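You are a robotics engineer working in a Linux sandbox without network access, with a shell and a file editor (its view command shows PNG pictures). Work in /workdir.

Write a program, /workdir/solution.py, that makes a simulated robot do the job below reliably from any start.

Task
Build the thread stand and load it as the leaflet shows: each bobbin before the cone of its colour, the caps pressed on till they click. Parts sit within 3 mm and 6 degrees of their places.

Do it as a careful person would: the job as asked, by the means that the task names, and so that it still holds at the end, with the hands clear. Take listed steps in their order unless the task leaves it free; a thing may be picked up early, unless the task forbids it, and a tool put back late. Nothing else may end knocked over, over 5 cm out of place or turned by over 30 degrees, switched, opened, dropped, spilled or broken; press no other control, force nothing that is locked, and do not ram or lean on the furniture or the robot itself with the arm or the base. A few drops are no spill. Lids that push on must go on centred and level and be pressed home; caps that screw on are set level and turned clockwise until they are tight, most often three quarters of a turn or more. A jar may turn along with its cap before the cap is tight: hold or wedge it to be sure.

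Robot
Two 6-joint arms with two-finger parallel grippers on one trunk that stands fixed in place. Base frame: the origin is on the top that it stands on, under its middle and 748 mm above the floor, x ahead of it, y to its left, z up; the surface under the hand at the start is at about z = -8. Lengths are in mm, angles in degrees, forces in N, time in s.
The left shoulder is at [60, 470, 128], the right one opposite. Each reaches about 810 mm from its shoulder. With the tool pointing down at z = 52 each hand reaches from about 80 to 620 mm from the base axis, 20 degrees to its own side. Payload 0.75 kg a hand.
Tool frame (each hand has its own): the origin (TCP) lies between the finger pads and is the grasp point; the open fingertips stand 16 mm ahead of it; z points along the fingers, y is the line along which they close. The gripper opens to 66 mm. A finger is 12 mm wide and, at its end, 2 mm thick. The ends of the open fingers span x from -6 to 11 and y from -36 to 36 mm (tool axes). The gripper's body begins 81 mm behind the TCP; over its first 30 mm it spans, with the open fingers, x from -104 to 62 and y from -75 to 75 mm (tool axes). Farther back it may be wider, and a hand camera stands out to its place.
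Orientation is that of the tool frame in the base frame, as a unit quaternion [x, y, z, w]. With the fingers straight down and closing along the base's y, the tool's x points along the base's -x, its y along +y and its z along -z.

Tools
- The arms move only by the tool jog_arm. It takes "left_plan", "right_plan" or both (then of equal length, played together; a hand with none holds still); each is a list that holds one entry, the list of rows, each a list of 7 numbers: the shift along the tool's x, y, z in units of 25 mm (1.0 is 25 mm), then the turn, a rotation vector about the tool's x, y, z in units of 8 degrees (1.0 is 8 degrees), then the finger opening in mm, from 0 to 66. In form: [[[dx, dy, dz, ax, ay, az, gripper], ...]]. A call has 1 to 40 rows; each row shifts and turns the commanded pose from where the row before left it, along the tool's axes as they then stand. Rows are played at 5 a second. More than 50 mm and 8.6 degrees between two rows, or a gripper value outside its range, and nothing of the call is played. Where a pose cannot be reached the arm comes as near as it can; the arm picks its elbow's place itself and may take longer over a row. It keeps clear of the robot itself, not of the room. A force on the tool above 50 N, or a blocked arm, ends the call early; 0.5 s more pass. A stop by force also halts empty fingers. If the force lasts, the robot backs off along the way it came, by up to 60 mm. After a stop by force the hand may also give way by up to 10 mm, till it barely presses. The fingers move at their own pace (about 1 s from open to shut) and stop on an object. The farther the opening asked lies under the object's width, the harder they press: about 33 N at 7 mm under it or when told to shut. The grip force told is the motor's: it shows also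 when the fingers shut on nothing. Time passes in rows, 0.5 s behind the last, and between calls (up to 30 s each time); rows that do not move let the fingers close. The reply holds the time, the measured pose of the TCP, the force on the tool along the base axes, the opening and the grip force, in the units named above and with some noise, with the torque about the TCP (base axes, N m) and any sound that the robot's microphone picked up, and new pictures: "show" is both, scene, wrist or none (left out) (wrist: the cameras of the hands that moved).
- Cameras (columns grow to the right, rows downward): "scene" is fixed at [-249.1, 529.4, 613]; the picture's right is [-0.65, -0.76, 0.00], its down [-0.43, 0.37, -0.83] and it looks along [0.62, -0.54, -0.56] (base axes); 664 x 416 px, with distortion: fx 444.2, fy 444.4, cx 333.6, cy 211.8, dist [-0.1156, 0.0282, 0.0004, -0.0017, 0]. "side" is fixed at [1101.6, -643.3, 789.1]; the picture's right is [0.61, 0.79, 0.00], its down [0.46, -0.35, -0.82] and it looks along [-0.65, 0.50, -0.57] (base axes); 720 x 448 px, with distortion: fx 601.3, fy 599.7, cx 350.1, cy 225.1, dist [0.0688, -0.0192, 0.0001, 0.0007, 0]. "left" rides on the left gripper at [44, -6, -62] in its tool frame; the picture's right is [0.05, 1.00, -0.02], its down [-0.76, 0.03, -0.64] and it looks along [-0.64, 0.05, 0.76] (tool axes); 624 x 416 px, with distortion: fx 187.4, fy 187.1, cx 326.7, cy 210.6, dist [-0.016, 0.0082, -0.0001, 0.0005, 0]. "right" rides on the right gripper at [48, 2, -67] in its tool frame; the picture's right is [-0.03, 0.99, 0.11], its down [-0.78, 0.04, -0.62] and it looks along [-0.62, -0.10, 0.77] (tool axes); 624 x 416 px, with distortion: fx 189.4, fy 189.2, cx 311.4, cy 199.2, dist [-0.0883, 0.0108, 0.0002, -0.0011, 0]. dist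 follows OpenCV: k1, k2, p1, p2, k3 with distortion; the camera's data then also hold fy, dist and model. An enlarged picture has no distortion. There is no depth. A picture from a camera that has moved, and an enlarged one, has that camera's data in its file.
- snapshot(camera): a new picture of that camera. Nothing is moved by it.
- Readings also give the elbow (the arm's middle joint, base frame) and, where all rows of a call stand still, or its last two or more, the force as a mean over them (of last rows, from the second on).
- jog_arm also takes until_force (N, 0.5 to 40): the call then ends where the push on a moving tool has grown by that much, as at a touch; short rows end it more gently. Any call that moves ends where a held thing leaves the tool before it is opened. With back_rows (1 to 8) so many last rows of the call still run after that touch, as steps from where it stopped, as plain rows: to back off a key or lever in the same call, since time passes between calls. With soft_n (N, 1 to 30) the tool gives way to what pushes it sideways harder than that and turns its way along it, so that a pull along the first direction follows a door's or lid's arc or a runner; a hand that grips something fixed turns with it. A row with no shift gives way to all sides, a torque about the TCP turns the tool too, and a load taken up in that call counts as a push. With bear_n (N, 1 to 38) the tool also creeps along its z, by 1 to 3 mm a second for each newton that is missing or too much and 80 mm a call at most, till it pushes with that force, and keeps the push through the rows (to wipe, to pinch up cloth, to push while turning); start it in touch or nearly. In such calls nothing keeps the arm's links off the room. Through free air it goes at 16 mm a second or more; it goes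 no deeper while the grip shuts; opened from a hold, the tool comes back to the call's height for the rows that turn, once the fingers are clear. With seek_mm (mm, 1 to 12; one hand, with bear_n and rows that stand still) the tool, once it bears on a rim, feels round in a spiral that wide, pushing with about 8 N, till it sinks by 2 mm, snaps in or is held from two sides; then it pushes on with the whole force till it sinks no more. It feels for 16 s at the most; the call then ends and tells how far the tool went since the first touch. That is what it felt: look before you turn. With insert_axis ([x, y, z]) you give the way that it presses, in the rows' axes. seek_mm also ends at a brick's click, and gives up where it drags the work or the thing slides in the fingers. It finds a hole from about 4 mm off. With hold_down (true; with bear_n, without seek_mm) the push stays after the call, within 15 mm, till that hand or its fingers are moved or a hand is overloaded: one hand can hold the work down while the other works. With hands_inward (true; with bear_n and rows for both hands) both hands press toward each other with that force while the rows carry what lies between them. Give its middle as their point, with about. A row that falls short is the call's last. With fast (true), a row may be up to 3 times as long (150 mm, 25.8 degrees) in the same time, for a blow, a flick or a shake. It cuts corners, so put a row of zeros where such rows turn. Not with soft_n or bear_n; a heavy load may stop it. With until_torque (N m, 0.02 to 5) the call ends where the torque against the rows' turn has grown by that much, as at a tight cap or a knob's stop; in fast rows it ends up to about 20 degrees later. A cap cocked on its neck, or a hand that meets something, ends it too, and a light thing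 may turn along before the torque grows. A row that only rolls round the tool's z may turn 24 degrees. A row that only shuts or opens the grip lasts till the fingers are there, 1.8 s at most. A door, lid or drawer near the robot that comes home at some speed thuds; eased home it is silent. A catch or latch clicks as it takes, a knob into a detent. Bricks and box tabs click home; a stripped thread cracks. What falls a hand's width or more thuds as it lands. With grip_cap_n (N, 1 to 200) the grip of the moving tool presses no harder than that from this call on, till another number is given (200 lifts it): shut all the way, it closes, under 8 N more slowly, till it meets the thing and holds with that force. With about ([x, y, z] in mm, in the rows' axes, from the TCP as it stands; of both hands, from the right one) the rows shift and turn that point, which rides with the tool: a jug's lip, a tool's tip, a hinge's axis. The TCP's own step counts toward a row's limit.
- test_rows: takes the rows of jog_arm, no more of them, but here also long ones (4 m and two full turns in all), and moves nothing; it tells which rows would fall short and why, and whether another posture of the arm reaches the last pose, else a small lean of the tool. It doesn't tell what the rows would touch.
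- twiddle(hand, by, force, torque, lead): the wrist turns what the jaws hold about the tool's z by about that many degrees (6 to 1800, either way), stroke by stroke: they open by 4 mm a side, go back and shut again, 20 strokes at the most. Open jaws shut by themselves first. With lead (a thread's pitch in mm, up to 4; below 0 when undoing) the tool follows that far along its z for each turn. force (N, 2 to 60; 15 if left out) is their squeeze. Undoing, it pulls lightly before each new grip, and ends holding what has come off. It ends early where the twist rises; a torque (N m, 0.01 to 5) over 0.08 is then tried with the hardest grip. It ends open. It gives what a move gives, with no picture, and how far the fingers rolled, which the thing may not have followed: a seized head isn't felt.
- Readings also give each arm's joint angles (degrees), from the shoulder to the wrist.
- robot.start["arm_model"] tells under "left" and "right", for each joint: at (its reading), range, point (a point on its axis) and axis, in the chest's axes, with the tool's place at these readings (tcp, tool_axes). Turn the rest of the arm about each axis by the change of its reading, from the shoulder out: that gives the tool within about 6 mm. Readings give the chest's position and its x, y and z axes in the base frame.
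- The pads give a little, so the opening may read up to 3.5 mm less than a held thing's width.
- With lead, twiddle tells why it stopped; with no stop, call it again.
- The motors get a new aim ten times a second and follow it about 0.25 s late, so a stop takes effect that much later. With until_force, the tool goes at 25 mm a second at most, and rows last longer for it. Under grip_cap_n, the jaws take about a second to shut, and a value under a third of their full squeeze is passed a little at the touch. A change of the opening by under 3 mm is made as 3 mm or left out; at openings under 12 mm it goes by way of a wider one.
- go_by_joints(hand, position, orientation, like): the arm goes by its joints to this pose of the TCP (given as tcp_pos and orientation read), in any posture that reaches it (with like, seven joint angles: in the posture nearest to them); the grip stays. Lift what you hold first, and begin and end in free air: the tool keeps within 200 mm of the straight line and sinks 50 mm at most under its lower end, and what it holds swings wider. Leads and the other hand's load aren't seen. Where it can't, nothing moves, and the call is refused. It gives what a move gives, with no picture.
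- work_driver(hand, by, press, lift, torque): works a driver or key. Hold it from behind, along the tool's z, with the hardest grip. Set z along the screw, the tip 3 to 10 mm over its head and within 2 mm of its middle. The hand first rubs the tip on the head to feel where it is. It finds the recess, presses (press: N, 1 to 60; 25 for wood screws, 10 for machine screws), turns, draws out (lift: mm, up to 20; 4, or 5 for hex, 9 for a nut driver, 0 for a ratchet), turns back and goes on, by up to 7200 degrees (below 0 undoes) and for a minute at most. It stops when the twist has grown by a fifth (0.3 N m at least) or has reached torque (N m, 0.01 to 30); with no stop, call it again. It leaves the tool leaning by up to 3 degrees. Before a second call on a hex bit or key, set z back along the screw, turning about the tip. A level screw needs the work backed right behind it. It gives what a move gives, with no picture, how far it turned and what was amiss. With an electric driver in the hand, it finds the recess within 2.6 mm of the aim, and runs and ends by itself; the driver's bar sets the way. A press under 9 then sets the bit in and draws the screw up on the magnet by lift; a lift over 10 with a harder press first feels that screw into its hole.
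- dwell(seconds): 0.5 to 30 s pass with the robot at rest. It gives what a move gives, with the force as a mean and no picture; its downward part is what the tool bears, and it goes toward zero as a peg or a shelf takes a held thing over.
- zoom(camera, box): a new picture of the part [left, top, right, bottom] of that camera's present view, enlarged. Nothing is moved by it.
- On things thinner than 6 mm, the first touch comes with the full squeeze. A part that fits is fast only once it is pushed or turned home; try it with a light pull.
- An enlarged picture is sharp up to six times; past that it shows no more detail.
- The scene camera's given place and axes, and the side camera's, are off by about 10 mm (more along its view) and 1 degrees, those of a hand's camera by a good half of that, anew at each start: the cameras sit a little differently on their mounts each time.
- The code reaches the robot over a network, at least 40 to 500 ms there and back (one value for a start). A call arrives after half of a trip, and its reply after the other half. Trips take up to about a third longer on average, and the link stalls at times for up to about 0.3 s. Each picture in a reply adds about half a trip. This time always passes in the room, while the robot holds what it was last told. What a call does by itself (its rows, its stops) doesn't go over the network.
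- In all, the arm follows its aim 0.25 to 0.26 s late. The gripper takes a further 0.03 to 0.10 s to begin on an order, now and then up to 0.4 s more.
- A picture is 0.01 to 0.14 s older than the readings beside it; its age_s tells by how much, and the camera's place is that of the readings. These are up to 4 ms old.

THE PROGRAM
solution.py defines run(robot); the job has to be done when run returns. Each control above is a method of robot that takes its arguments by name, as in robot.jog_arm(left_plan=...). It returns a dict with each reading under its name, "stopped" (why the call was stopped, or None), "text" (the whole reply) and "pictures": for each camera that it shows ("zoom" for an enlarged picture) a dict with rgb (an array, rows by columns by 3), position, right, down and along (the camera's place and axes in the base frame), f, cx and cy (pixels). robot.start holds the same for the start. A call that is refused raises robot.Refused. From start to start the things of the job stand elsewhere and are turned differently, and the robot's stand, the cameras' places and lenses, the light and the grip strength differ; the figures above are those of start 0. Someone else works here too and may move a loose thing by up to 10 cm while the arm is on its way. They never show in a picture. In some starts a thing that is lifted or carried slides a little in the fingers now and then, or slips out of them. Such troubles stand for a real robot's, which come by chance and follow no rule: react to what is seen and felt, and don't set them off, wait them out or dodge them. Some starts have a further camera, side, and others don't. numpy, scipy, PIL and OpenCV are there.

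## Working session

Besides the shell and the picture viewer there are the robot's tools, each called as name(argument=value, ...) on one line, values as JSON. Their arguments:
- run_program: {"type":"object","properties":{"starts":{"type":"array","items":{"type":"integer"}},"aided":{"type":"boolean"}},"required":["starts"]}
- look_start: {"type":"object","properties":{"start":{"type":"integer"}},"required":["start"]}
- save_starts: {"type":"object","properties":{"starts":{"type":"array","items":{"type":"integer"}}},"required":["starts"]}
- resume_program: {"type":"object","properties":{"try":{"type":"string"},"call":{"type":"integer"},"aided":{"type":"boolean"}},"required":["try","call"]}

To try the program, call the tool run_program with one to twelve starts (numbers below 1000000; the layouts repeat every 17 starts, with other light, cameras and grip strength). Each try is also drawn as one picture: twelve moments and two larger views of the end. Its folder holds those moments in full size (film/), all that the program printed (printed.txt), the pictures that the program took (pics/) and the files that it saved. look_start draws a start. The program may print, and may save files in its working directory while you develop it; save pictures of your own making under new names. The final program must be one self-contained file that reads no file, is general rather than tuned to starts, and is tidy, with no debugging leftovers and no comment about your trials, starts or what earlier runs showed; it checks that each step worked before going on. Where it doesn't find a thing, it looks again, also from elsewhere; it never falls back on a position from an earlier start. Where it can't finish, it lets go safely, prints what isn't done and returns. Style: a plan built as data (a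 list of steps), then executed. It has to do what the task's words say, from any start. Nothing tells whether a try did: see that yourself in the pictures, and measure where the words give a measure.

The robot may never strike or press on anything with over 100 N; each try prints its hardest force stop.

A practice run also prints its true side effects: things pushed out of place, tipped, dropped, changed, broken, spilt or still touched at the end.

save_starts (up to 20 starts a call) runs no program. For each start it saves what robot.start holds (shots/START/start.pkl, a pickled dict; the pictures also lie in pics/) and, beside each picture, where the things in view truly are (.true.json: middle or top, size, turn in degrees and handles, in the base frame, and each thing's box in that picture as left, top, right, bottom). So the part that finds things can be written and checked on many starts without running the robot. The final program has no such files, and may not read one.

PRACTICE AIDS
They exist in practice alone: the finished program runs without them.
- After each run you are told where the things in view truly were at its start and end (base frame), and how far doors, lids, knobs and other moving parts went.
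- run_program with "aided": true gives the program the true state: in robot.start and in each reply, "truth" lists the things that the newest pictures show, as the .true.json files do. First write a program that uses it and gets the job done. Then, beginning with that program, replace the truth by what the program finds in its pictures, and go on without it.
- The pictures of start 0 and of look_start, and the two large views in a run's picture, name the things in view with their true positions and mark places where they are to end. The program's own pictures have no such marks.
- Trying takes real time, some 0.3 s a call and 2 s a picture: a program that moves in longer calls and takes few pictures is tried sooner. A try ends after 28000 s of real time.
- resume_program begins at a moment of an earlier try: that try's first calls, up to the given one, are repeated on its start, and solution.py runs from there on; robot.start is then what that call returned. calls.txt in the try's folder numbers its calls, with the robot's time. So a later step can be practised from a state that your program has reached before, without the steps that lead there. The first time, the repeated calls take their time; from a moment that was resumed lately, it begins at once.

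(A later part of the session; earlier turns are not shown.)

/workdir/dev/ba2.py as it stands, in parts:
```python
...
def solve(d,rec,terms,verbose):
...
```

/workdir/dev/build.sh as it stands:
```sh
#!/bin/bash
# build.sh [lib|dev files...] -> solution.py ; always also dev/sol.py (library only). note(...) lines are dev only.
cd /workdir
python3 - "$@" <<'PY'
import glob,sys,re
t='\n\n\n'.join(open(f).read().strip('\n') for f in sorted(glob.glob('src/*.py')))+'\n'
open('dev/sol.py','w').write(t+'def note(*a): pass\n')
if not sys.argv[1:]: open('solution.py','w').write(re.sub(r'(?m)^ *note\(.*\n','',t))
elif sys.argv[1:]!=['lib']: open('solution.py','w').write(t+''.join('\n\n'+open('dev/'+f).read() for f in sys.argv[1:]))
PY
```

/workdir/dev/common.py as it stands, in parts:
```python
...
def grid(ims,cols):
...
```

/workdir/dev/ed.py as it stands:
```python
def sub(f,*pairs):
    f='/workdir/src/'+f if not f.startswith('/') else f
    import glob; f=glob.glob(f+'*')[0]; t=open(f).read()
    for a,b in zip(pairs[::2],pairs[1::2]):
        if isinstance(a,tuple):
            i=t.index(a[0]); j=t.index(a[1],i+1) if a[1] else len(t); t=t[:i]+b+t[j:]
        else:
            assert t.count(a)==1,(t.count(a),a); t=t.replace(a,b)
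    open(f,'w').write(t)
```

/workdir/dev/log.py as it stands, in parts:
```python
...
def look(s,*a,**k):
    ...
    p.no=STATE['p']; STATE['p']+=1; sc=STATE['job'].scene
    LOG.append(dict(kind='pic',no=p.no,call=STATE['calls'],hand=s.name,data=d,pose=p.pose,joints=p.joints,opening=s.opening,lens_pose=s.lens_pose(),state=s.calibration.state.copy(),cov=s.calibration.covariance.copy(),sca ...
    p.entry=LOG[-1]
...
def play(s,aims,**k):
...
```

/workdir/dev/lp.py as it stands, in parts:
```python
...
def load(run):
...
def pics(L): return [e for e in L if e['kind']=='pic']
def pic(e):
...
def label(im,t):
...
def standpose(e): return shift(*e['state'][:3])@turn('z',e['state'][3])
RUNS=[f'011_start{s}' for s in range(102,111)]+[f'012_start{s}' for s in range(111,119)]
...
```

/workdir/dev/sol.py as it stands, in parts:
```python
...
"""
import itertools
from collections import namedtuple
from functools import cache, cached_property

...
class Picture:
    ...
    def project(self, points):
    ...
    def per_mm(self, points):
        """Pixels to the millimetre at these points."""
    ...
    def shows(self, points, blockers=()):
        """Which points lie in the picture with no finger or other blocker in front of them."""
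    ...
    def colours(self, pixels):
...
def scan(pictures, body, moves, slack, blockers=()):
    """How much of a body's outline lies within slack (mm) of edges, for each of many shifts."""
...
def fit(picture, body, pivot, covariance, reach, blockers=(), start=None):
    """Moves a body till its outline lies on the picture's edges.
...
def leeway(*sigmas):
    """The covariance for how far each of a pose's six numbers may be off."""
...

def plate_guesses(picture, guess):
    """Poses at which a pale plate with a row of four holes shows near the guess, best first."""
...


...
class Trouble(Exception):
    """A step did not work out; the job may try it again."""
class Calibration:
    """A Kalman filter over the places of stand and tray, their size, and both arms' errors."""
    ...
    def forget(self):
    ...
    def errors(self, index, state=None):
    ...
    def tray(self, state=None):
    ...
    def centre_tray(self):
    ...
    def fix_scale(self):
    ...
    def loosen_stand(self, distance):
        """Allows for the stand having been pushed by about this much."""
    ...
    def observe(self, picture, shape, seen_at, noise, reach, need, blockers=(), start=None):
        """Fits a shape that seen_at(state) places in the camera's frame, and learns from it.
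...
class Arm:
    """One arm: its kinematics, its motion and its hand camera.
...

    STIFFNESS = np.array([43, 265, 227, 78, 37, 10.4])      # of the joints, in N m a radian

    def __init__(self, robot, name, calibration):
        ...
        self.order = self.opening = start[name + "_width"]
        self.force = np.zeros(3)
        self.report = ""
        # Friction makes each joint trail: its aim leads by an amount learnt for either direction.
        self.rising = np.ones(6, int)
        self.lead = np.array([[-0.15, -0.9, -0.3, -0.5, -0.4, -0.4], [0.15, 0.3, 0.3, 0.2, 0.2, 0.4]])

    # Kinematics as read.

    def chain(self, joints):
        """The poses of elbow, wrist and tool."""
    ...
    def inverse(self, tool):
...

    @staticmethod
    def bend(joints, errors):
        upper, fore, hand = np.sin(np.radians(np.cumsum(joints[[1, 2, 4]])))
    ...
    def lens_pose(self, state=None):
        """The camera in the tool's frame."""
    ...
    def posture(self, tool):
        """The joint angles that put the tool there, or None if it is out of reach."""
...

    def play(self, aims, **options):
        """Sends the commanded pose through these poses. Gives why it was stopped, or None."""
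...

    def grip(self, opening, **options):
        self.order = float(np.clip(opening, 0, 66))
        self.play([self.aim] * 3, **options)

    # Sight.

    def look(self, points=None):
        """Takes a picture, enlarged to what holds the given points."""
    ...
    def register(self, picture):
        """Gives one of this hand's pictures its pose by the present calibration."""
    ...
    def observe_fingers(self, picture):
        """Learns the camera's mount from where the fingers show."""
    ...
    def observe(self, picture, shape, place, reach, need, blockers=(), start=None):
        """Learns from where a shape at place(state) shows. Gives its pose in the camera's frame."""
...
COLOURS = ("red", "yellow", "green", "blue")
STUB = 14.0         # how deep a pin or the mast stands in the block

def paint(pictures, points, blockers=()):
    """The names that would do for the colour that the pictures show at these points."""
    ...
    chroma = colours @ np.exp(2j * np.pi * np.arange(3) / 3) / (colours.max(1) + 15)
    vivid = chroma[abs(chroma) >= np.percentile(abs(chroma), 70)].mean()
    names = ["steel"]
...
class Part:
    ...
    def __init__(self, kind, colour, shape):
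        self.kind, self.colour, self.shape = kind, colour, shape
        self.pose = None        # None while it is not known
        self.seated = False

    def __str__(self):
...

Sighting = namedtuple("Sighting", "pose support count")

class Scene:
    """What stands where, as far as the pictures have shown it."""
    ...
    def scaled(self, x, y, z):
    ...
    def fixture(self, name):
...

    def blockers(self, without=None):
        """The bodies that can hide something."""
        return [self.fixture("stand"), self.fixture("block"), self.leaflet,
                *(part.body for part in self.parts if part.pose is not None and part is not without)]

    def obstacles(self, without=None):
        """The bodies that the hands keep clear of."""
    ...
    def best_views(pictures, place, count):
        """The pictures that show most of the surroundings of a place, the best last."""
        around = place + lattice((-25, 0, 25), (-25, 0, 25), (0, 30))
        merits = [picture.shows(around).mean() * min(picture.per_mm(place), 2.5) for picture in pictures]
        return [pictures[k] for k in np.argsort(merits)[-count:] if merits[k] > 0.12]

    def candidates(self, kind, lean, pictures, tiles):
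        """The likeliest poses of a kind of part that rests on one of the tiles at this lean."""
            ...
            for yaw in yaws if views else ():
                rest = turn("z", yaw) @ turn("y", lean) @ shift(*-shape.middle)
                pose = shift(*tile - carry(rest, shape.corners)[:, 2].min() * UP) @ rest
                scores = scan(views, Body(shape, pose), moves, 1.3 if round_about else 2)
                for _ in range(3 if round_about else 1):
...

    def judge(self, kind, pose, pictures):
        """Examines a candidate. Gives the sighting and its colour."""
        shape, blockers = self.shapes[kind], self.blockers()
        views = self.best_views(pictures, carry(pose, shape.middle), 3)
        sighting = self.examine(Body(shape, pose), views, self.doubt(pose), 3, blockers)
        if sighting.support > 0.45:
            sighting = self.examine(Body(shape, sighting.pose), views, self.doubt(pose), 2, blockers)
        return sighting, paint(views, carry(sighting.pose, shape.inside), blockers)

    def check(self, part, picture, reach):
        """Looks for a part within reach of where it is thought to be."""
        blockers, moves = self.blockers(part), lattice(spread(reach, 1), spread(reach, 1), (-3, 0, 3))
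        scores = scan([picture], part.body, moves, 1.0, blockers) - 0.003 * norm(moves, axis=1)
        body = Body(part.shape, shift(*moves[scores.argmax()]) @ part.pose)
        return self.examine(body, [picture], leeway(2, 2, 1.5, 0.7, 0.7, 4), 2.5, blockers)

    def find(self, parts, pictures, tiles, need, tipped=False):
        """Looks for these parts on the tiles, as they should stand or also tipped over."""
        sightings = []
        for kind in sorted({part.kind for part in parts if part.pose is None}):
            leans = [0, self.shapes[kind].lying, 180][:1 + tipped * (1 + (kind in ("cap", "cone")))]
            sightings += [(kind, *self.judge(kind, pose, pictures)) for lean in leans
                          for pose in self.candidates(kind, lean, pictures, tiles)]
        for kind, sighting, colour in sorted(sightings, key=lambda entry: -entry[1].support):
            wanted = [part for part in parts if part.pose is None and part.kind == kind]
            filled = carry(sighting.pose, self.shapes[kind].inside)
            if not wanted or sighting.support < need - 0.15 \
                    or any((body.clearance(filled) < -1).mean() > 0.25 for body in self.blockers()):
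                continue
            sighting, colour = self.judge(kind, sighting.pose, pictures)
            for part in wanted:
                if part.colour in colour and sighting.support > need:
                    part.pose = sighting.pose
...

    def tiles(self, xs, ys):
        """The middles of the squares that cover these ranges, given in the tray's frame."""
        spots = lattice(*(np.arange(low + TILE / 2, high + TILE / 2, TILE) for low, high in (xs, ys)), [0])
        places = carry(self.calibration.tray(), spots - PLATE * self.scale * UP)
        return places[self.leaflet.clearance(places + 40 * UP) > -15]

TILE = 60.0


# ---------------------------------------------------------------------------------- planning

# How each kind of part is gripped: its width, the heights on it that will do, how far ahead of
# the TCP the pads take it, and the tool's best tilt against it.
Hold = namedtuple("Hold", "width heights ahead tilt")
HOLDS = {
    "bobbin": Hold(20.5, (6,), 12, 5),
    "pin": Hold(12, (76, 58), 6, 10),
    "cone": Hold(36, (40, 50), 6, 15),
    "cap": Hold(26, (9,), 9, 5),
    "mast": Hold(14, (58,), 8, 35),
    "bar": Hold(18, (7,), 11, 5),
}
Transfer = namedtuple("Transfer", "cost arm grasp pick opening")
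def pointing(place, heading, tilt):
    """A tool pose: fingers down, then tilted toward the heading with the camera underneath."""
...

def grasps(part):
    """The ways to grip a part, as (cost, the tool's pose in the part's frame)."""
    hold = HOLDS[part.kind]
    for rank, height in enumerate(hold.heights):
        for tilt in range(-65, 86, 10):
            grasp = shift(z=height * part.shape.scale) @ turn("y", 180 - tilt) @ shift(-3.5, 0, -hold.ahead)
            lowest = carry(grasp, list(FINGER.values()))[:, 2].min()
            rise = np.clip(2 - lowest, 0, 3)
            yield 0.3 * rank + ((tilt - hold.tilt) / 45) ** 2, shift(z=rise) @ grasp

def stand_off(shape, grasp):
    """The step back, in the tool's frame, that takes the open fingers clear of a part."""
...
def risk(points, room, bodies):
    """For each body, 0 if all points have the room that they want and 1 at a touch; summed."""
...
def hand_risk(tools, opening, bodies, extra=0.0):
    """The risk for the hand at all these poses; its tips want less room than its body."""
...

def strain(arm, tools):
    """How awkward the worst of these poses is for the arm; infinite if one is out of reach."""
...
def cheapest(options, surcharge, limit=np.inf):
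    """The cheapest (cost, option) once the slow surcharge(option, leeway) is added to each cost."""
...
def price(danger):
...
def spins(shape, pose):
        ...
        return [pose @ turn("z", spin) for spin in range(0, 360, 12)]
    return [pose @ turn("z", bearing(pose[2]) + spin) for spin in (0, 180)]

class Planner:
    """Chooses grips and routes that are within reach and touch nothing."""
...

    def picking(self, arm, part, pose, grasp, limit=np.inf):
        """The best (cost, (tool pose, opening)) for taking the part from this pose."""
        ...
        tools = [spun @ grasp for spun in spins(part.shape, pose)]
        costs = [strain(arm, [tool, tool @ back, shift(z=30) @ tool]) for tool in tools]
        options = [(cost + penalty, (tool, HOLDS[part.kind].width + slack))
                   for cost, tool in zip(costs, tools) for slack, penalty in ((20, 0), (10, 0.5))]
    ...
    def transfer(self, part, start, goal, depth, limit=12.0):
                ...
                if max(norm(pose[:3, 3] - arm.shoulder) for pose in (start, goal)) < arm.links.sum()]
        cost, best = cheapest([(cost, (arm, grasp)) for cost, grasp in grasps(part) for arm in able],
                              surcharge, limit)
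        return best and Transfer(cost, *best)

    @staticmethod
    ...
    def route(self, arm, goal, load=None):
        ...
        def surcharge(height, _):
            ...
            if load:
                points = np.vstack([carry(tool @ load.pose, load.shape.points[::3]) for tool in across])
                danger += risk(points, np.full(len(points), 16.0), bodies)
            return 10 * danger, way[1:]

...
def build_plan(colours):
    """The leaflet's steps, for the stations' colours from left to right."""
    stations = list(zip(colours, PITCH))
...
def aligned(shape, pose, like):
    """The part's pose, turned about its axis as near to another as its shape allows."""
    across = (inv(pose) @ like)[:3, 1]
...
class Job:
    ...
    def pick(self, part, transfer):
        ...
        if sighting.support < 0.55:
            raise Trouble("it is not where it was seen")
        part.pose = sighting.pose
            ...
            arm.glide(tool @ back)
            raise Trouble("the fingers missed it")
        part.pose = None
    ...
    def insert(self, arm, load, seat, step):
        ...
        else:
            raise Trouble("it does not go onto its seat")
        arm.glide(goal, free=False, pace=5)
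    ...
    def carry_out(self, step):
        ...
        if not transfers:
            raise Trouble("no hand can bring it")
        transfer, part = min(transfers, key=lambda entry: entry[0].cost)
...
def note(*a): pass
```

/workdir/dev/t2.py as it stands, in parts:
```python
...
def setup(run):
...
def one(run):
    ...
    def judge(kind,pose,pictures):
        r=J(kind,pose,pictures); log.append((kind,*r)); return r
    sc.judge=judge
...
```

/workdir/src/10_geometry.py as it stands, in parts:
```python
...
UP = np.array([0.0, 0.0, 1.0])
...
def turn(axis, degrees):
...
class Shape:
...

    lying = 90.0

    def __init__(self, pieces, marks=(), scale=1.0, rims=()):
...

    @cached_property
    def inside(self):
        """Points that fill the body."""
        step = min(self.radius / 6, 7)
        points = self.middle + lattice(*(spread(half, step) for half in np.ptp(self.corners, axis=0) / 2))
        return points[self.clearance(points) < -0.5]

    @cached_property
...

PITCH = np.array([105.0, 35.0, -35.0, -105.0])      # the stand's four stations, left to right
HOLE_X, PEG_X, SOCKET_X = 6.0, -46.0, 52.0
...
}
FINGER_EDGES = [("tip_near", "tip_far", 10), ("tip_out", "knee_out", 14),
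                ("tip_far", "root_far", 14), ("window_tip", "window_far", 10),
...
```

View /tmp/a.png

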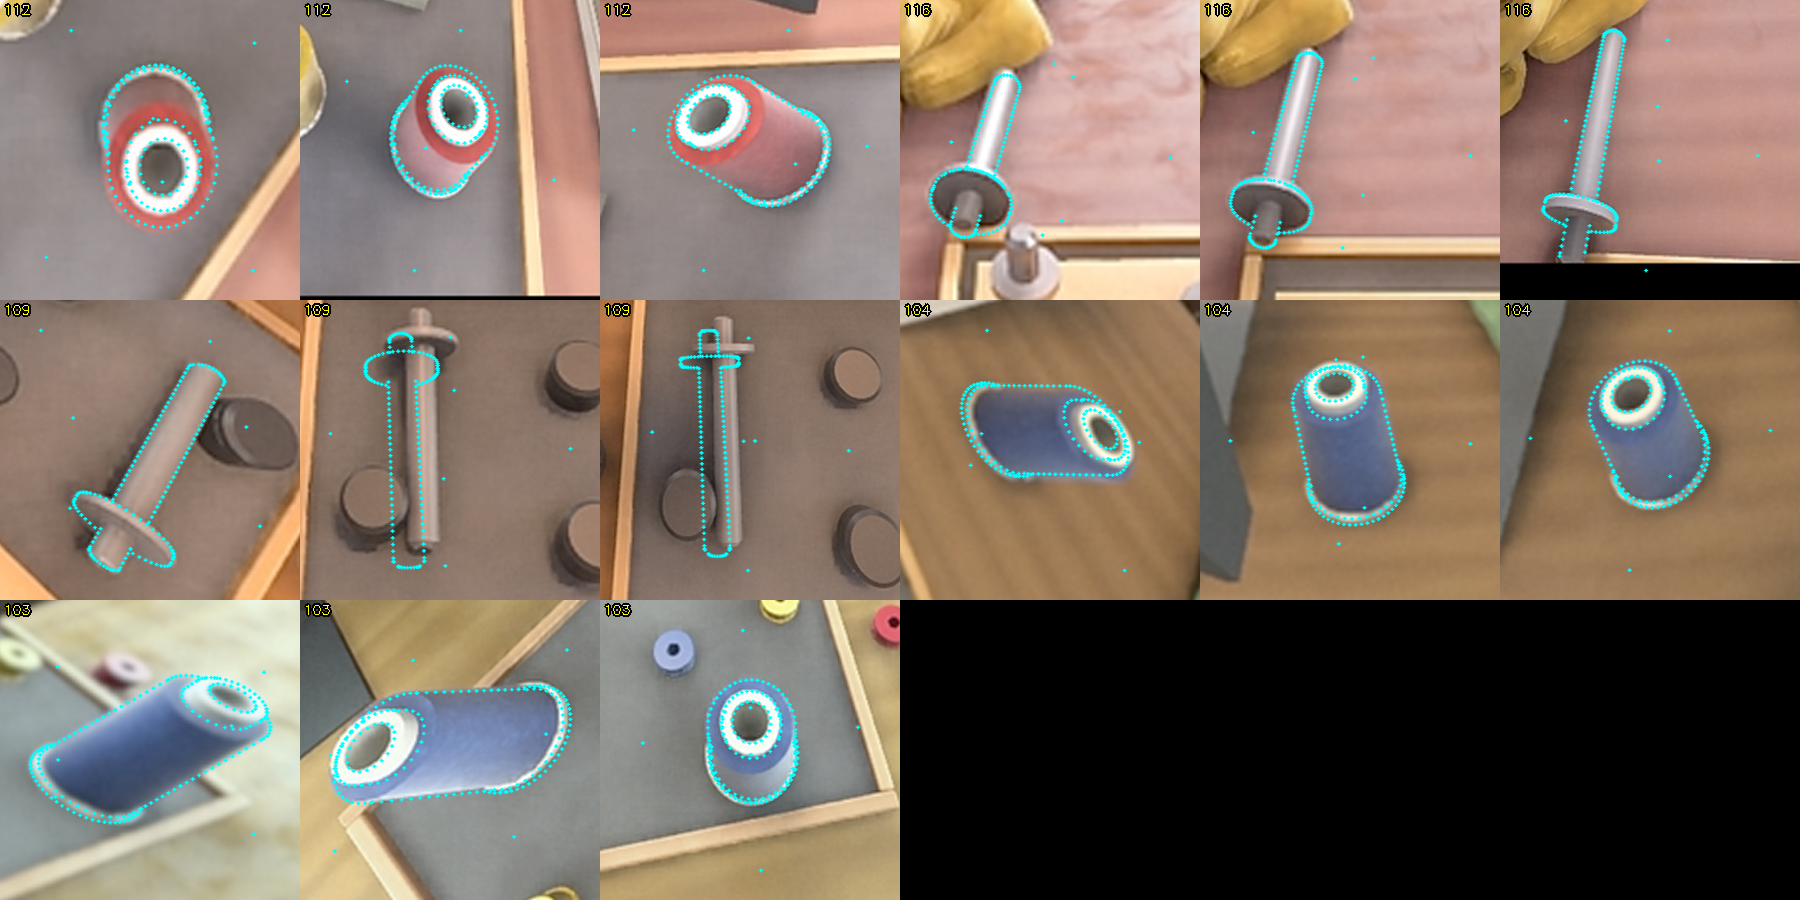

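```bash
cd /workdir/dev && python3 - <<'EOF'
from ed import sub
sub('20','''def plate_guesses(''','''def seek(picture, body, reach, turning=0.0, blockers=()):
    """Fits a resting body that may be this far (mm, degrees) from where it is thought to be."""
    step = max(1.0, reach / 25)
    moves = lattice(spread(reach, step), spread(reach, step), spread(3 * (step == 1), 3))
    pivot, best = shift(*body.middle), (-1, body.pose)
    for yaw in spread(turning, 100 * step / body.shape.radius):
        pose = pivot @ turn("z", yaw) @ inv(pivot) @ body.pose
        scores = scan([picture], Body(body.shape, pose), moves, step, blockers) - 0.03 * norm(moves, axis=1) / reach
        if scores.max() > best[0]:
            best = (scores.max(), shift(*moves[scores.argmax()]) @ pose)
    upright = abs(body.pose[2, 2]) > 0.99       # else it may lean on something
    doubt = leeway(2, 2, 2, 0.8, 0.8, 3) if upright else leeway(3, 3, 3, 4, 4, 4)
    body = Body(body.shape, best[1])
    return fit(picture, body, shift(*body.middle), doubt, 1.5 + step, blockers)


def plate_guesses(''')
sub('40','Sighting = namedtuple("Sighting", "pose support count")','Sighting = namedtuple("Sighting", "kind pose support colours")',
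('    @staticmethod\n    def examine','    @staticmethod\n    def best_views'),'',
'the best last.','the best first.','np.argsort(merits)[-count:]','np.argsort(merits)[::-1][:count]',
('    @staticmethod\n    def doubt','    def tiles'),'''    def judge(self, kind, pose, pictures):
        """Fits a candidate in the best picture of it, and tries the result in the next best."""
        shape, blockers, matches = self.shapes[kind], self.blockers(), []
        views = self.best_views(pictures, carry(pose, shape.middle), 2)
        for picture in views:
            matches.append(seek(picture, Body(shape, pose), 5, 0, blockers))
            pose = matches[0].pose
        counts = np.array([match.count for match in matches])
        support = counts @ [match.support for match in matches] / (counts.sum() + 8)
        return Sighting(kind, pose, support, paint(views, carry(pose, shape.inside), blockers))

    def find(self, parts, pictures, tiles, need, tipped=False):
        """Looks for these parts on the tiles, as they should stand or also tipped over."""
        sightings = []
        for kind in sorted({part.kind for part in parts if part.pose is None}):
            leans = [0, self.shapes[kind].lying, 180][:1 + tipped * (1 + (kind in ("cap", "cone")))]
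            sightings += [self.judge(kind, pose, pictures) for lean in leans
                          for pose in self.candidates(kind, lean, pictures, tiles)]
        for kind, pose, support, _ in sorted(sightings, key=lambda sighting: -sighting.support):
            wanted = [part for part in parts if part.pose is None and part.kind == kind]
            filled = carry(pose, self.shapes[kind].inside)
            if not wanted or support < need - 0.15 \\
                    or any((body.clearance(filled) < -1).mean() > 0.25 for body in self.blockers()):
                continue
            sighting = self.judge(kind, pose, pictures)
            for part in wanted:
                if part.colour in sighting.colours and sighting.support > need:
                    part.pose = sighting.pose
                    note("found", part, sighting.support, (inv(self.calibration.tray()) @ part.pose)[:3, 3], part.pose[2, 2])
                    break

''',
'''    vivid = chroma[abs(chroma) >= np.percentile(abs(chroma), 70)].mean()''','''    vivid = chroma[abs(chroma) >= np.percentile(abs(chroma), 85)].mean()''')
sub('/workdir/dev/t2.py',"log.append((kind,*r))","log.append((kind,r,r.colours))")
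EOF
./build.sh lib; OMP_NUM_THREADS=1 timeout 570 python3 t2.py | sed -E 's/array//g; s/ +/ /g; s/^01._start//'
```

```text
102 10+0s missing [] 20T size -0.6 [ 0.87 0.28 -0.05] off [('green bobbin', ([-1. , 3.4, -3.4])), ('spool pin', ([-1.4, 0.5, 3.8]))]
 bobbin 0.80/0.53yel cone 0.84/0.36yel pin 0.88/0.39yel cap 0.71/0.43gre mast 0.82/0.52yel bar 0.88/0.00 
103 10+9s missing [] 19T size -0.6 [ 1.49 -0.35 -0.05] off [('green bobbin', ([ 4.6, 0.1, -3.3])), ('mast rod', ([ 1.4, -0.2, -3.5]))]
 bobbin 0.84/0.53gre cone 0.92/0.33yel pin 0.84/0.36yel cap 0.80/0.58gre mast 0.71/0.46yel bar 0.81/0.00 
104 9+9s missing [] 19T size -0.5 [ 0.08 0.1 -0.06] off [('green bobbin', ([ 1.4, 2.4, -3.9])), ('spool cap', ([-37.3, 16.3, 0.5])), ('spool pin', ([-3.6, -0.1, -3.2])), ('spool pin', ([-1.2, 1. , -3.3])), ('thread guide bar', ([-1. , -3.7, -3.7]))]
 bobbin 0.85/0.51yel cone 0.85/0.28yel pin 0.84/0.25yel cap 0.70/0.68gre mast 0.80/0.46yel bar 0.96/0.00 
105 11+24s missing [] 20T size -0.3 [ 0.58 0.04 -0.04] off []
 bobbin 0.88/0.59yel cone 0.87/0.46yel pin 0.63/0.57red cap 0.74/0.50gre mast 0.79/0.48yel bar 0.90/0.00 
106 10+52s missing [] 20T size -0.6 [ 1.19 0.01 -0.02] off [('spool pin', ([-1. , -0.7, -5.1]))]
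 bobbin 0.82/0.54gre cone 0.92/0.35yel pin 0.83/0.59yel cap 0.78/0.50gre mast 0.69/0.62gre bar 0.90/0.00 
107 10+0s missing [] 20T size -0.7 [ 0.46 -0.01 -0.04] off [('red bobbin', ([-2.7, 2.4, -3.6])), ('spool pin', ([ 5. , -0. , -5.5])), ('spool pin', ([ 5.7, -2.9, -5.8]))]
 bobbin 0.79/0.53gre cone 0.85/0.41yel pin 0.88/0.45yel cap 0.71/0.53gre mast 0.79/0.51yel bar 0.94/0.00 
108 10+8s missing [] 20T size -0.6 [ 0.8 -0.15 -0.04] off [('blue bobbin', ([2.4, 1.2, 3.3])), ('spool cap', ([-29.7, 24.8, -1.2])), ('spool pin', ([-1.3, 0.9, 3.4]))]
 bobbin 0.72/0.51gre cone 0.82/0.31yel pin 0.82/0.33yel cap 0.66/0.67gre mast 0.73/0.41yel bar 0.85/0.00 
109 9+22s missing [] 20T size -0.7 [ 0.26 -0.02 -0.05] off [('blue bobbin', ([-0.6, 4.7, -7.2])), ('green bobbin', ([ 0.6, 0.4, -4.1])), ('red bobbin', ([ 0.2, 3.2, -3.2])), ('spool pin', ([ 10.9, 10.6, -15.8])), ('spool pin', ([-1. , 0.3, 3.2]))]
 bobbin 0.85/0.59yel cone 0.87/0.00 pin 0.80/0.54yel cap 0.82/0.51yel mast 0.78/0.42yel bar 0.83/0.00 
110 9+0s missing [] 20T size -0.9 [ 0. 0.27 -0.03] off [('red bobbin', ([2. , 0.6, 3.7])), ('spool pin', ([-1.2, -1.1, -7.3])), ('spool pin', ([-2.8, 1. , 3.8]))]
 bobbin 0.90/0.60red cone 0.86/0.38yel pin 0.86/0.40red cap 0.82/0.57red mast 0.76/0.57yel bar 0.92/0.00 
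111 9+0s missing [] 20T size -0.5 [ 0.32 -0.1 -0.04] off [('spool pin', ([-1.1, -1.3, -5.3])), ('spool pin', ([-2. , 1.6, 3.1]))]
 bobbin 0.92/0.55gre cone 0.94/0.00 pin 0.84/0.36yel cap 0.73/0.46gre mast 0.72/0.48yel bar 0.96/0.00 
112 9+8s missing [] 20T size -0.4 [ 0.34 -0.11 -0.05] off [('mast rod', ([ 0.3, 0.6, -3.3]))]
 bobbin 0.82/0.47tea cone 0.91/0.37gre pin 0.82/0.40gre cap 0.72/0.73tea mast 0.73/0.45yel bar 0.97/0.00 
113 9+60s missing [] 20T size -0.2 [ 1.22 -0.15 -0.05] off [('mast rod', ([ 1.9, -0.1, -5.3])), ('spool pin', ([ 4.7, 1.3, -5.5])), ('spool pin', ([-70.2, 79.4, 40.5]))]
 bobbin 0.83/0.49tea cone 0.91/0.43yel pin 0.68/0.65gre cap 0.62/0.42gre mast 0.67/0.55yel bar 0.83/0.00 
114 10+23s missing [] 20T size 0.4 [ 0.92 -0.44 -0.04] off []
 bobbin 0.77/0.56yel cone 0.92/0.36yel pin 0.67/0.60yel cap 0.76/0.47gre mast 0.75/0.50yel bar 0.81/0.00 
115 11+24s missing [] 20T size -0.1 [ 0.04 -0.1 -0.05] off [('spool pin', ([ 0.5, -4.2, -5.2])), ('spool pin', ([-1.2, -2.8, -4.9])), ('thread guide bar', ([-0.9, -3.5, -4.1]))]
 bobbin 0.90/0.50yel cone 0.91/0.34yel pin 0.75/0.58yel cap 0.78/0.53yel mast 0.83/0.47red bar 0.95/0.00 
116 10+32s missing [] 19T size -0.9 [ 1.29 0.13 -0.04] off [('green bobbin', ([ 2.3, 2.2, -3.5])), ('spool pin', ([-1.1, -0.1, 3.9])), ('spool pin', ([-0.7, 30.2, -1.2]))]
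 bobbin 0.72/0.56yel cone 0.90/0.00 pin 0.73/0.70yel cap 0.83/0.70yel mast 0.80/0.53yel bar 0.84/0.00 
117 10+0s missing [] 19T size -0.3 [ 0.96 -0.15 -0.03] off [('blue bobbin', ([-1.1, 0.5, 3.8])), ('spool pin', ([ 2.1, -0.4, -5.8])), ('thread guide bar', ([-0.5, -2. , -3.4]))]
 bobbin 0.84/0.51yel cone 0.86/0.34yel pin 0.90/0.41yel cap 0.72/0.52yel mast 0.81/0.45yel bar 0.96/0.00 
118 10+31s missing [] 20T size -0.8 [ 0.26 -0.16 -0.06] off [('mast rod', ([-2.5, 0.2, -3.5]))]
 bobbin 0.78/0.48tea cone 0.87/0.00 pin 0.67/0.53yel cap 0.73/0.67yel mast 0.78/0.39yel bar 0.87/0.00 
```

```bash
cd /workdir/dev && cat > t8.py <<'EOF'
# top-down mosaics of the left side for all layouts
from lp import *
ims=[]
for r in RUNS:
    L=load(r); E=[e for e in pics(L) if e['tag']=='survey' and e['hand']=='left']; S=standpose(E[0]); xs=np.arange(330,-215,-1.1); ys=np.arange(490,150,-1.1)
    G=carry(S,lattice(xs,ys,[-14])); im=np.zeros((len(xs),len(ys),3))
    for e in E:
        p=pic(e); c=p.colours(p.project(G).reshape(len(xs),len(ys),2)); m=p.shows(G).reshape(len(xs),len(ys)); im[m]=c[m]
    im=255*(im/np.percentile(im,99)).clip(0,1)**.8
    ims.append(label(np.uint8(im[:,:,::-1]),f'{r[-3:]} L{int(r[-3:])%17}'))
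cv2.imwrite('/tmp/a.png',grid(ims,6))
EOF
python3 t8.py
```

```text
(no output)
```

View /tmp/a.png

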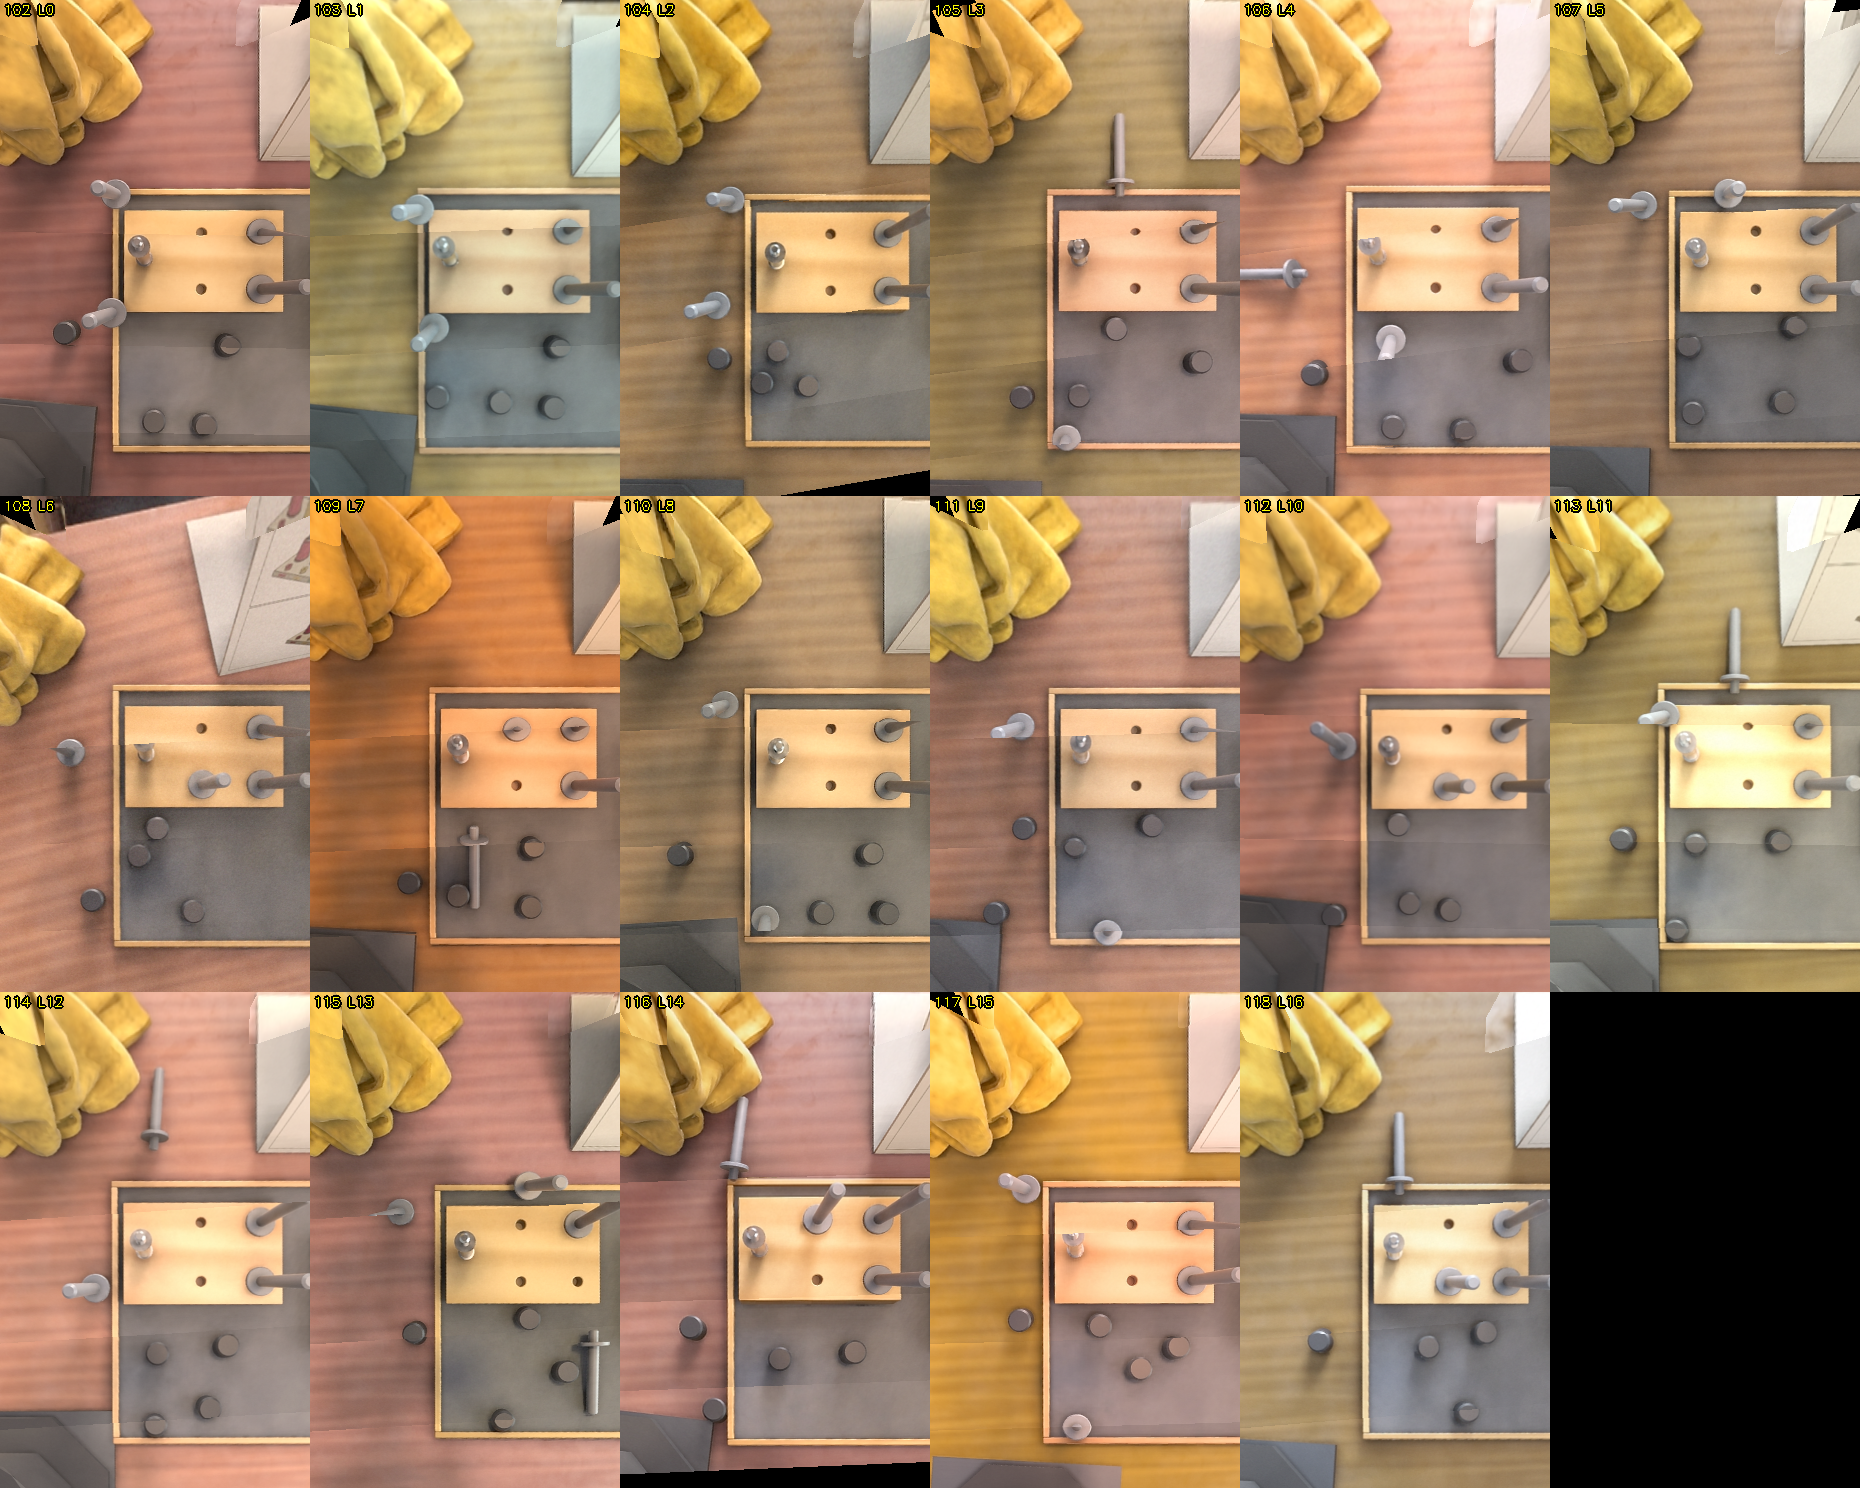

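```bash
cd /workdir/dev && python3 - <<'EOF'
from ed import sub
sub('20',('def seek(','def plate_guesses('),'''def seek(picture, body, reach, turning=0.0, blockers=()):
    """Fits a resting body that may be this far (mm, degrees) from where it is thought to be."""
    outline = carry(body.pose, body.shape.outline(carry(inv(body.pose), picture.eye))[:, :3])
    pivot, extent = shift(*outline.mean(0)), norm(outline - outline.mean(0), axis=1).max()
    step = np.clip(reach / 25, 1, 2.5)
    close = step == 1 and picture.per_mm(pivot[:3, 3]) > 2.8        # then its size tells its height
    moves = lattice(spread(reach, step), spread(reach, step), (-3, 0, 3) if close else [0])
    found = []
    for yaw in spread(turning, 100 * step / extent):
        pose = pivot @ turn("z", yaw) @ inv(pivot) @ body.pose
        scores = scan([picture], Body(body.shape, pose), moves, step, blockers)
        scores -= 0.03 * norm(moves, axis=1) / reach
        found.append((scores.max(), shift(*moves[scores.argmax()]), pose))
    _, move, pose = max(found, key=lambda entry: entry[0])
    upright = abs(pose[2, 2]) > 0.99        # else it may lean on something
    doubt = leeway(2, 2, 1.5 if close else 0.3, 0.6, 0.6, 3) if upright else leeway(3, 3, 3 if close else 1, 3, 3, 3)
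    return fit(picture, Body(body.shape, move @ pose), move @ pivot, doubt, 1.5 + step, blockers)


''')
sub('30',
'''    STIFFNESS = np.array([43, 265, 227, 78, 37, 10.4]) ''','''    STIFFNESS = np.array([43, 265, 227, 78, 48, 10.4]) ''',
'''        self.force = np.zeros(3)
        self.report = ""
''','''        self.force = np.zeros(3)
        self.clicked = False
''',
('        self.lead = np.array([[','    # Kinematics as read'),'''        self.lead = np.array([[-0.2, -1.3, -1.1, -0.2, -0.5, -0.2], [0.2, 0.0, 0.0, 0.2, 0.1, 0.2]])
        # Rows count from the commanded pose, so that is first set to a known one.
        robot.go_by_joints(hand=name, position=start[name + "_tcp_pos"],
                           orientation=start[name + "_orientation"], like=start[name + "_joint angles"])

''',
('    def play(self','    def grip(self'),'''    def play(self, aims):
        """Sends the commanded pose through these poses."""
        for first in range(0, len(aims), 40):
            poses = [self.aim, *aims[first:first + 40]]
            rows = [[*(offset(inv(a) @ b) / [25, 25, 25, 8, 8, 8]).tolist(), float(self.order)]
                    for a, b in zip(poses, poses[1:])]
            reply = self.robot.jog_arm(**{self.name + "_plan": [rows]})
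            read = frame(Rotation.from_quat(reply[self.name + "_orientation"]).as_matrix(),
                         reply[self.name + "_tcp_pos"])
            self.joints, self.aim = self.inverse(read), poses[-1]
            self.opening = reply[self.name + "_width"]
            self.force = np.array(reply[self.name + "_contact_force"])
            self.clicked |= bool(re.search("heard:.*(snap|click)", reply["text"]))
            if reply["stopped"]:
                self.aim = read
                raise Trouble(reply["stopped"])

    def drive(self, aims, pace):
        """Takes the joints' aim through these postures at this pace (mm a row), easing in and out."""
        aims = [self.inverse(self.aim), *aims]
        poses = [self.chain(joints)[2] for joints in aims]
        lengths = [max(norm(a[:3, 3] - b[:3, 3]) / pace, np.abs(p - q).sum() / 8, np.abs(p - q)[:2].max() / 3, 0.05)
                   for a, b, p, q in zip(poses, poses[1:], aims, aims[1:])]
        marks = np.r_[0, np.cumsum(lengths)]
        count = int(marks[-1] + min(marks[-1], 2) + 2)
        speeds = np.minimum(np.minimum(np.arange(count) + 0.7, np.arange(count)[::-1] + 0.5), 2.2)
        times = marks[-1] * np.cumsum(speeds) / speeds.sum()
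        rows = np.transpose([np.interp(times, marks, column) for column in np.transpose(aims)])
        self.play([self.chain(joints)[2] for joints in rows] + poses[-1:])

    def follow(self, postures, pace=30.0):
        """Moves through the postures, and learns how far the joints trail."""
        aims, last, run = [], self.joints, np.zeros(6)
        for joints in postures:
            moving = abs(joints - last) > 0.15
            rising = np.where(moving, joints > last, self.rising)
            run = run * (rising == self.rising) + moving * abs(joints - last)
            self.rising, last = rising, np.where(moving, joints, last)
            aims.append(joints + self.lead[rising, range(6)])
        self.drive(aims, pace)
        self.lead[self.rising, range(6)] += 0.35 * (run > 1) * np.clip(postures[-1] - self.joints, -1, 1)
        self.lead = np.sort(np.clip(self.lead, -3, 3), axis=0)

    def straight(self, *tools):
        """Postures along straight lines from one tool pose to the next."""
        postures = []
        for start, goal in zip(tools, tools[1:]):
            step = offset(inv(start) @ goal)
            count = 1 + int(norm(step[:3]) / 4 + norm(step[3:]) / 3)
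            postures += [self.posture(start @ nudge(t * step)) for t in np.arange(1, count + 1) / count]
        if postures[-1] is None:
            raise Trouble("the place is out of reach")
        return [joints for joints in postures if joints is not None]

    def glide(self, *goals, pace=10.0):
        self.follow(self.straight(self.tool(), *goals), pace)

    def levers(self, point):
        """How far a point of the tool moves (mm) for each degree of each joint."""
        here = carry(self.tool(), point)
        return np.transpose([100 * (carry(self.tool(self.joints + tiny), point) - here)
                             for tiny in 0.01 * np.eye(6)])

    def steer(self, start, goal, point, pace=3.0):
        """Goes on from start to goal, and makes up for what a point of the tool is off at start.

        A joint that rests or turns back sticks, so the forearm's roll and the joints that are
        moving anyway do the making up.
        """
        way = np.array(self.straight(start, start, goal))
        along = carry(goal, point) - carry(start, point)
        miss = carry(start, point) - carry(self.tool(), point)
        behind = miss @ unit(along)
        miss = np.clip(miss + unit(along) * (np.clip(behind, -norm(along), 3) - behind), -4, 4)
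        levers = self.levers(point)
        share = np.minimum(abs(way[-1] - way[0]) * norm(levers, axis=0) / norm(along), 0.6)
        weights = (share + [0.05, 0.05, 0.1, 0.6, 0.3, 0]) ** 2 / (norm(levers, axis=0) ** 2 + 1)
        trim = weights * (levers.T @ np.linalg.solve(levers * weights @ levers.T + 0.01 * np.eye(3), 0.75 * miss))
        aims = self.inverse(self.aim) + trim + way - way[0]
        aims[0] += 0.3 * (aims[1] - aims[0])
        self.drive(aims, pace)

    def press(self, point, force):
        """Pushes a point of the tool straight down with about this force (N) for a moment."""
        rest = self.inverse(self.aim)
        torques = -force * np.degrees(self.levers(point)[2]) / 1000
        self.drive([rest + np.degrees(torques / self.STIFFNESS)], 5)
        note("   press", force, self.force, self.joints - rest + self.lead[self.rising, range(6)])
        self.drive([rest], 12)

''',
'''    def grip(self, opening, **options):
        self.order = float(np.clip(opening, 0, 66))
        self.play([self.aim] * 3, **options)
''','''    def grip(self, opening):
        self.order = opening
        self.play([self.aim] * 3)

    @property
    def holding(self):
        return self.order == 0 and self.opening > 3
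''',
'''    def look(self''','''    def sees(self, point):
        """Whether a point, given in the tool's frame, lies in the camera's view."""
        self.full_view.pose = self.lens_pose()
        return self.full_view.shows(point[None])[0]

    def look(self''')
sub('00','import itertools\n','import itertools\nimport re\n')
sub('40','''        self.pose = None        # None while it is not known
        self.seated = False
''','''        self.pose = None        # None while it is held or lost
        self.seat = None        # its pose in the stand's frame, once it is seated
''',
'''    def blockers(self, without=None):
        """The bodies that can hide something."""
''','''    def blockers(self, without=None):
        """The bodies that can hide something, the stand first."""
        for part in self.parts:
            if part.seat is not None:
                part.pose = self.calibration.stand() @ part.seat
''',
('    def find(self','    def tiles'),'''    def sightings(self, kinds, pictures, tiles, tipped):
        """What looks like these kinds of part on the tiles, upright or tipped over; the best first."""
        found = []
        for kind in sorted(kinds):
            leans = [self.shapes[kind].lying] + [180] * (kind in ("cap", "cone")) if tipped else [0]
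            found += [self.judge(kind, pose, pictures) for lean in leans
                      for pose in self.candidates(kind, lean, pictures, tiles)]
        return sorted(found, key=lambda sighting: -sighting.support)

    def taken(self, sighting):
        """Whether something known fills the place of a sighting."""
        filled = carry(sighting.pose, self.shapes[sighting.kind].inside)
        return any((body.clearance(filled) < (2 if body.shape.radius < 90 else -1)).mean() > 0.3
                   for body in self.blockers())

''','''        places = carry(self.calibration.tray(), spots''','''        places = carry(self.calibration.tray(), spots''','''


TILE = 60.0''','','STUB = 14.0 ','TILE = 60.0         # the side of the squares in which the table is searched\nSTUB = 14.0 ')
sub('50','''        costs = [strain(arm, [tool, tool @ back, shift(z=30) @ tool]) for tool in tools]
''','''        costs = [strain(arm, [tool, tool @ back, shift(z=30) @ tool]) + self.stooping(tool) for tool in tools]
''',
'''    def picking(self''','''    def stooping(self, tool):
        """The cost of bringing the hand's body low beside the tray, where other things lie about."""
        tray, body = self.scene.fixture("tray"), carry(tool, [(62, 0, -56), (-108, 0, -103)])
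        heights = body[:, 2] - tray.middle[2]
        beside = tray.clearance(body - heights[:, None] * UP) > 0
        return (beside * np.maximum(55 - heights, 0) ** 2).sum() / 400

    def picking(self''',
'''        cost, best = cheapest([(cost, (arm, grasp)) for cost, grasp in grasps(part) for arm in able],
                              surcharge, limit)
        return best and Transfer(cost, *best)
''','''        # To be lined up, the part's foot and the seat under it have to be in the camera's view.
        options = [(cost + 6 * (depth > 0 and not arm.sees(carry(inv(grasp), -20 * UP))), (arm, grasp))
                   for cost, grasp in grasps(part, abs(goal[2, 2]) > 0.8) for arm in able]
        cost, best = cheapest(options, surcharge, limit)
        return best and Transfer(cost, *best)

    def rests(self, part, near):
        """Poses in which the part could be put down on the tray, as (cost, pose), roomy and near first."""
        scene, shape = self.scene, part.shape
        spots = carry(scene.calibration.tray(), scene.scale * lattice(spread(110, 20) - 20, spread(340, 20), [-PLATE]))
        others = [*scene.blockers(part), scene.fixture("rim")]
        room = np.min([body.clearance(spots + 3 * UP) for body in others], 0)
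        costs = norm(spots - near, axis=1) / 300 + (np.maximum(70 - room, 0) / 30) ** 2
        leans = [(0, 0)] + [(shape.lying, yaw) for yaw in range(0, 360, 45)] * isinstance(shape, Lathe)
        for _ in range(3):
            best = costs.argmin()
            for lean, yaw in leans:
                pose = resting(shape, spots[best], lean, yaw)
                points = carry(pose, shape.points)
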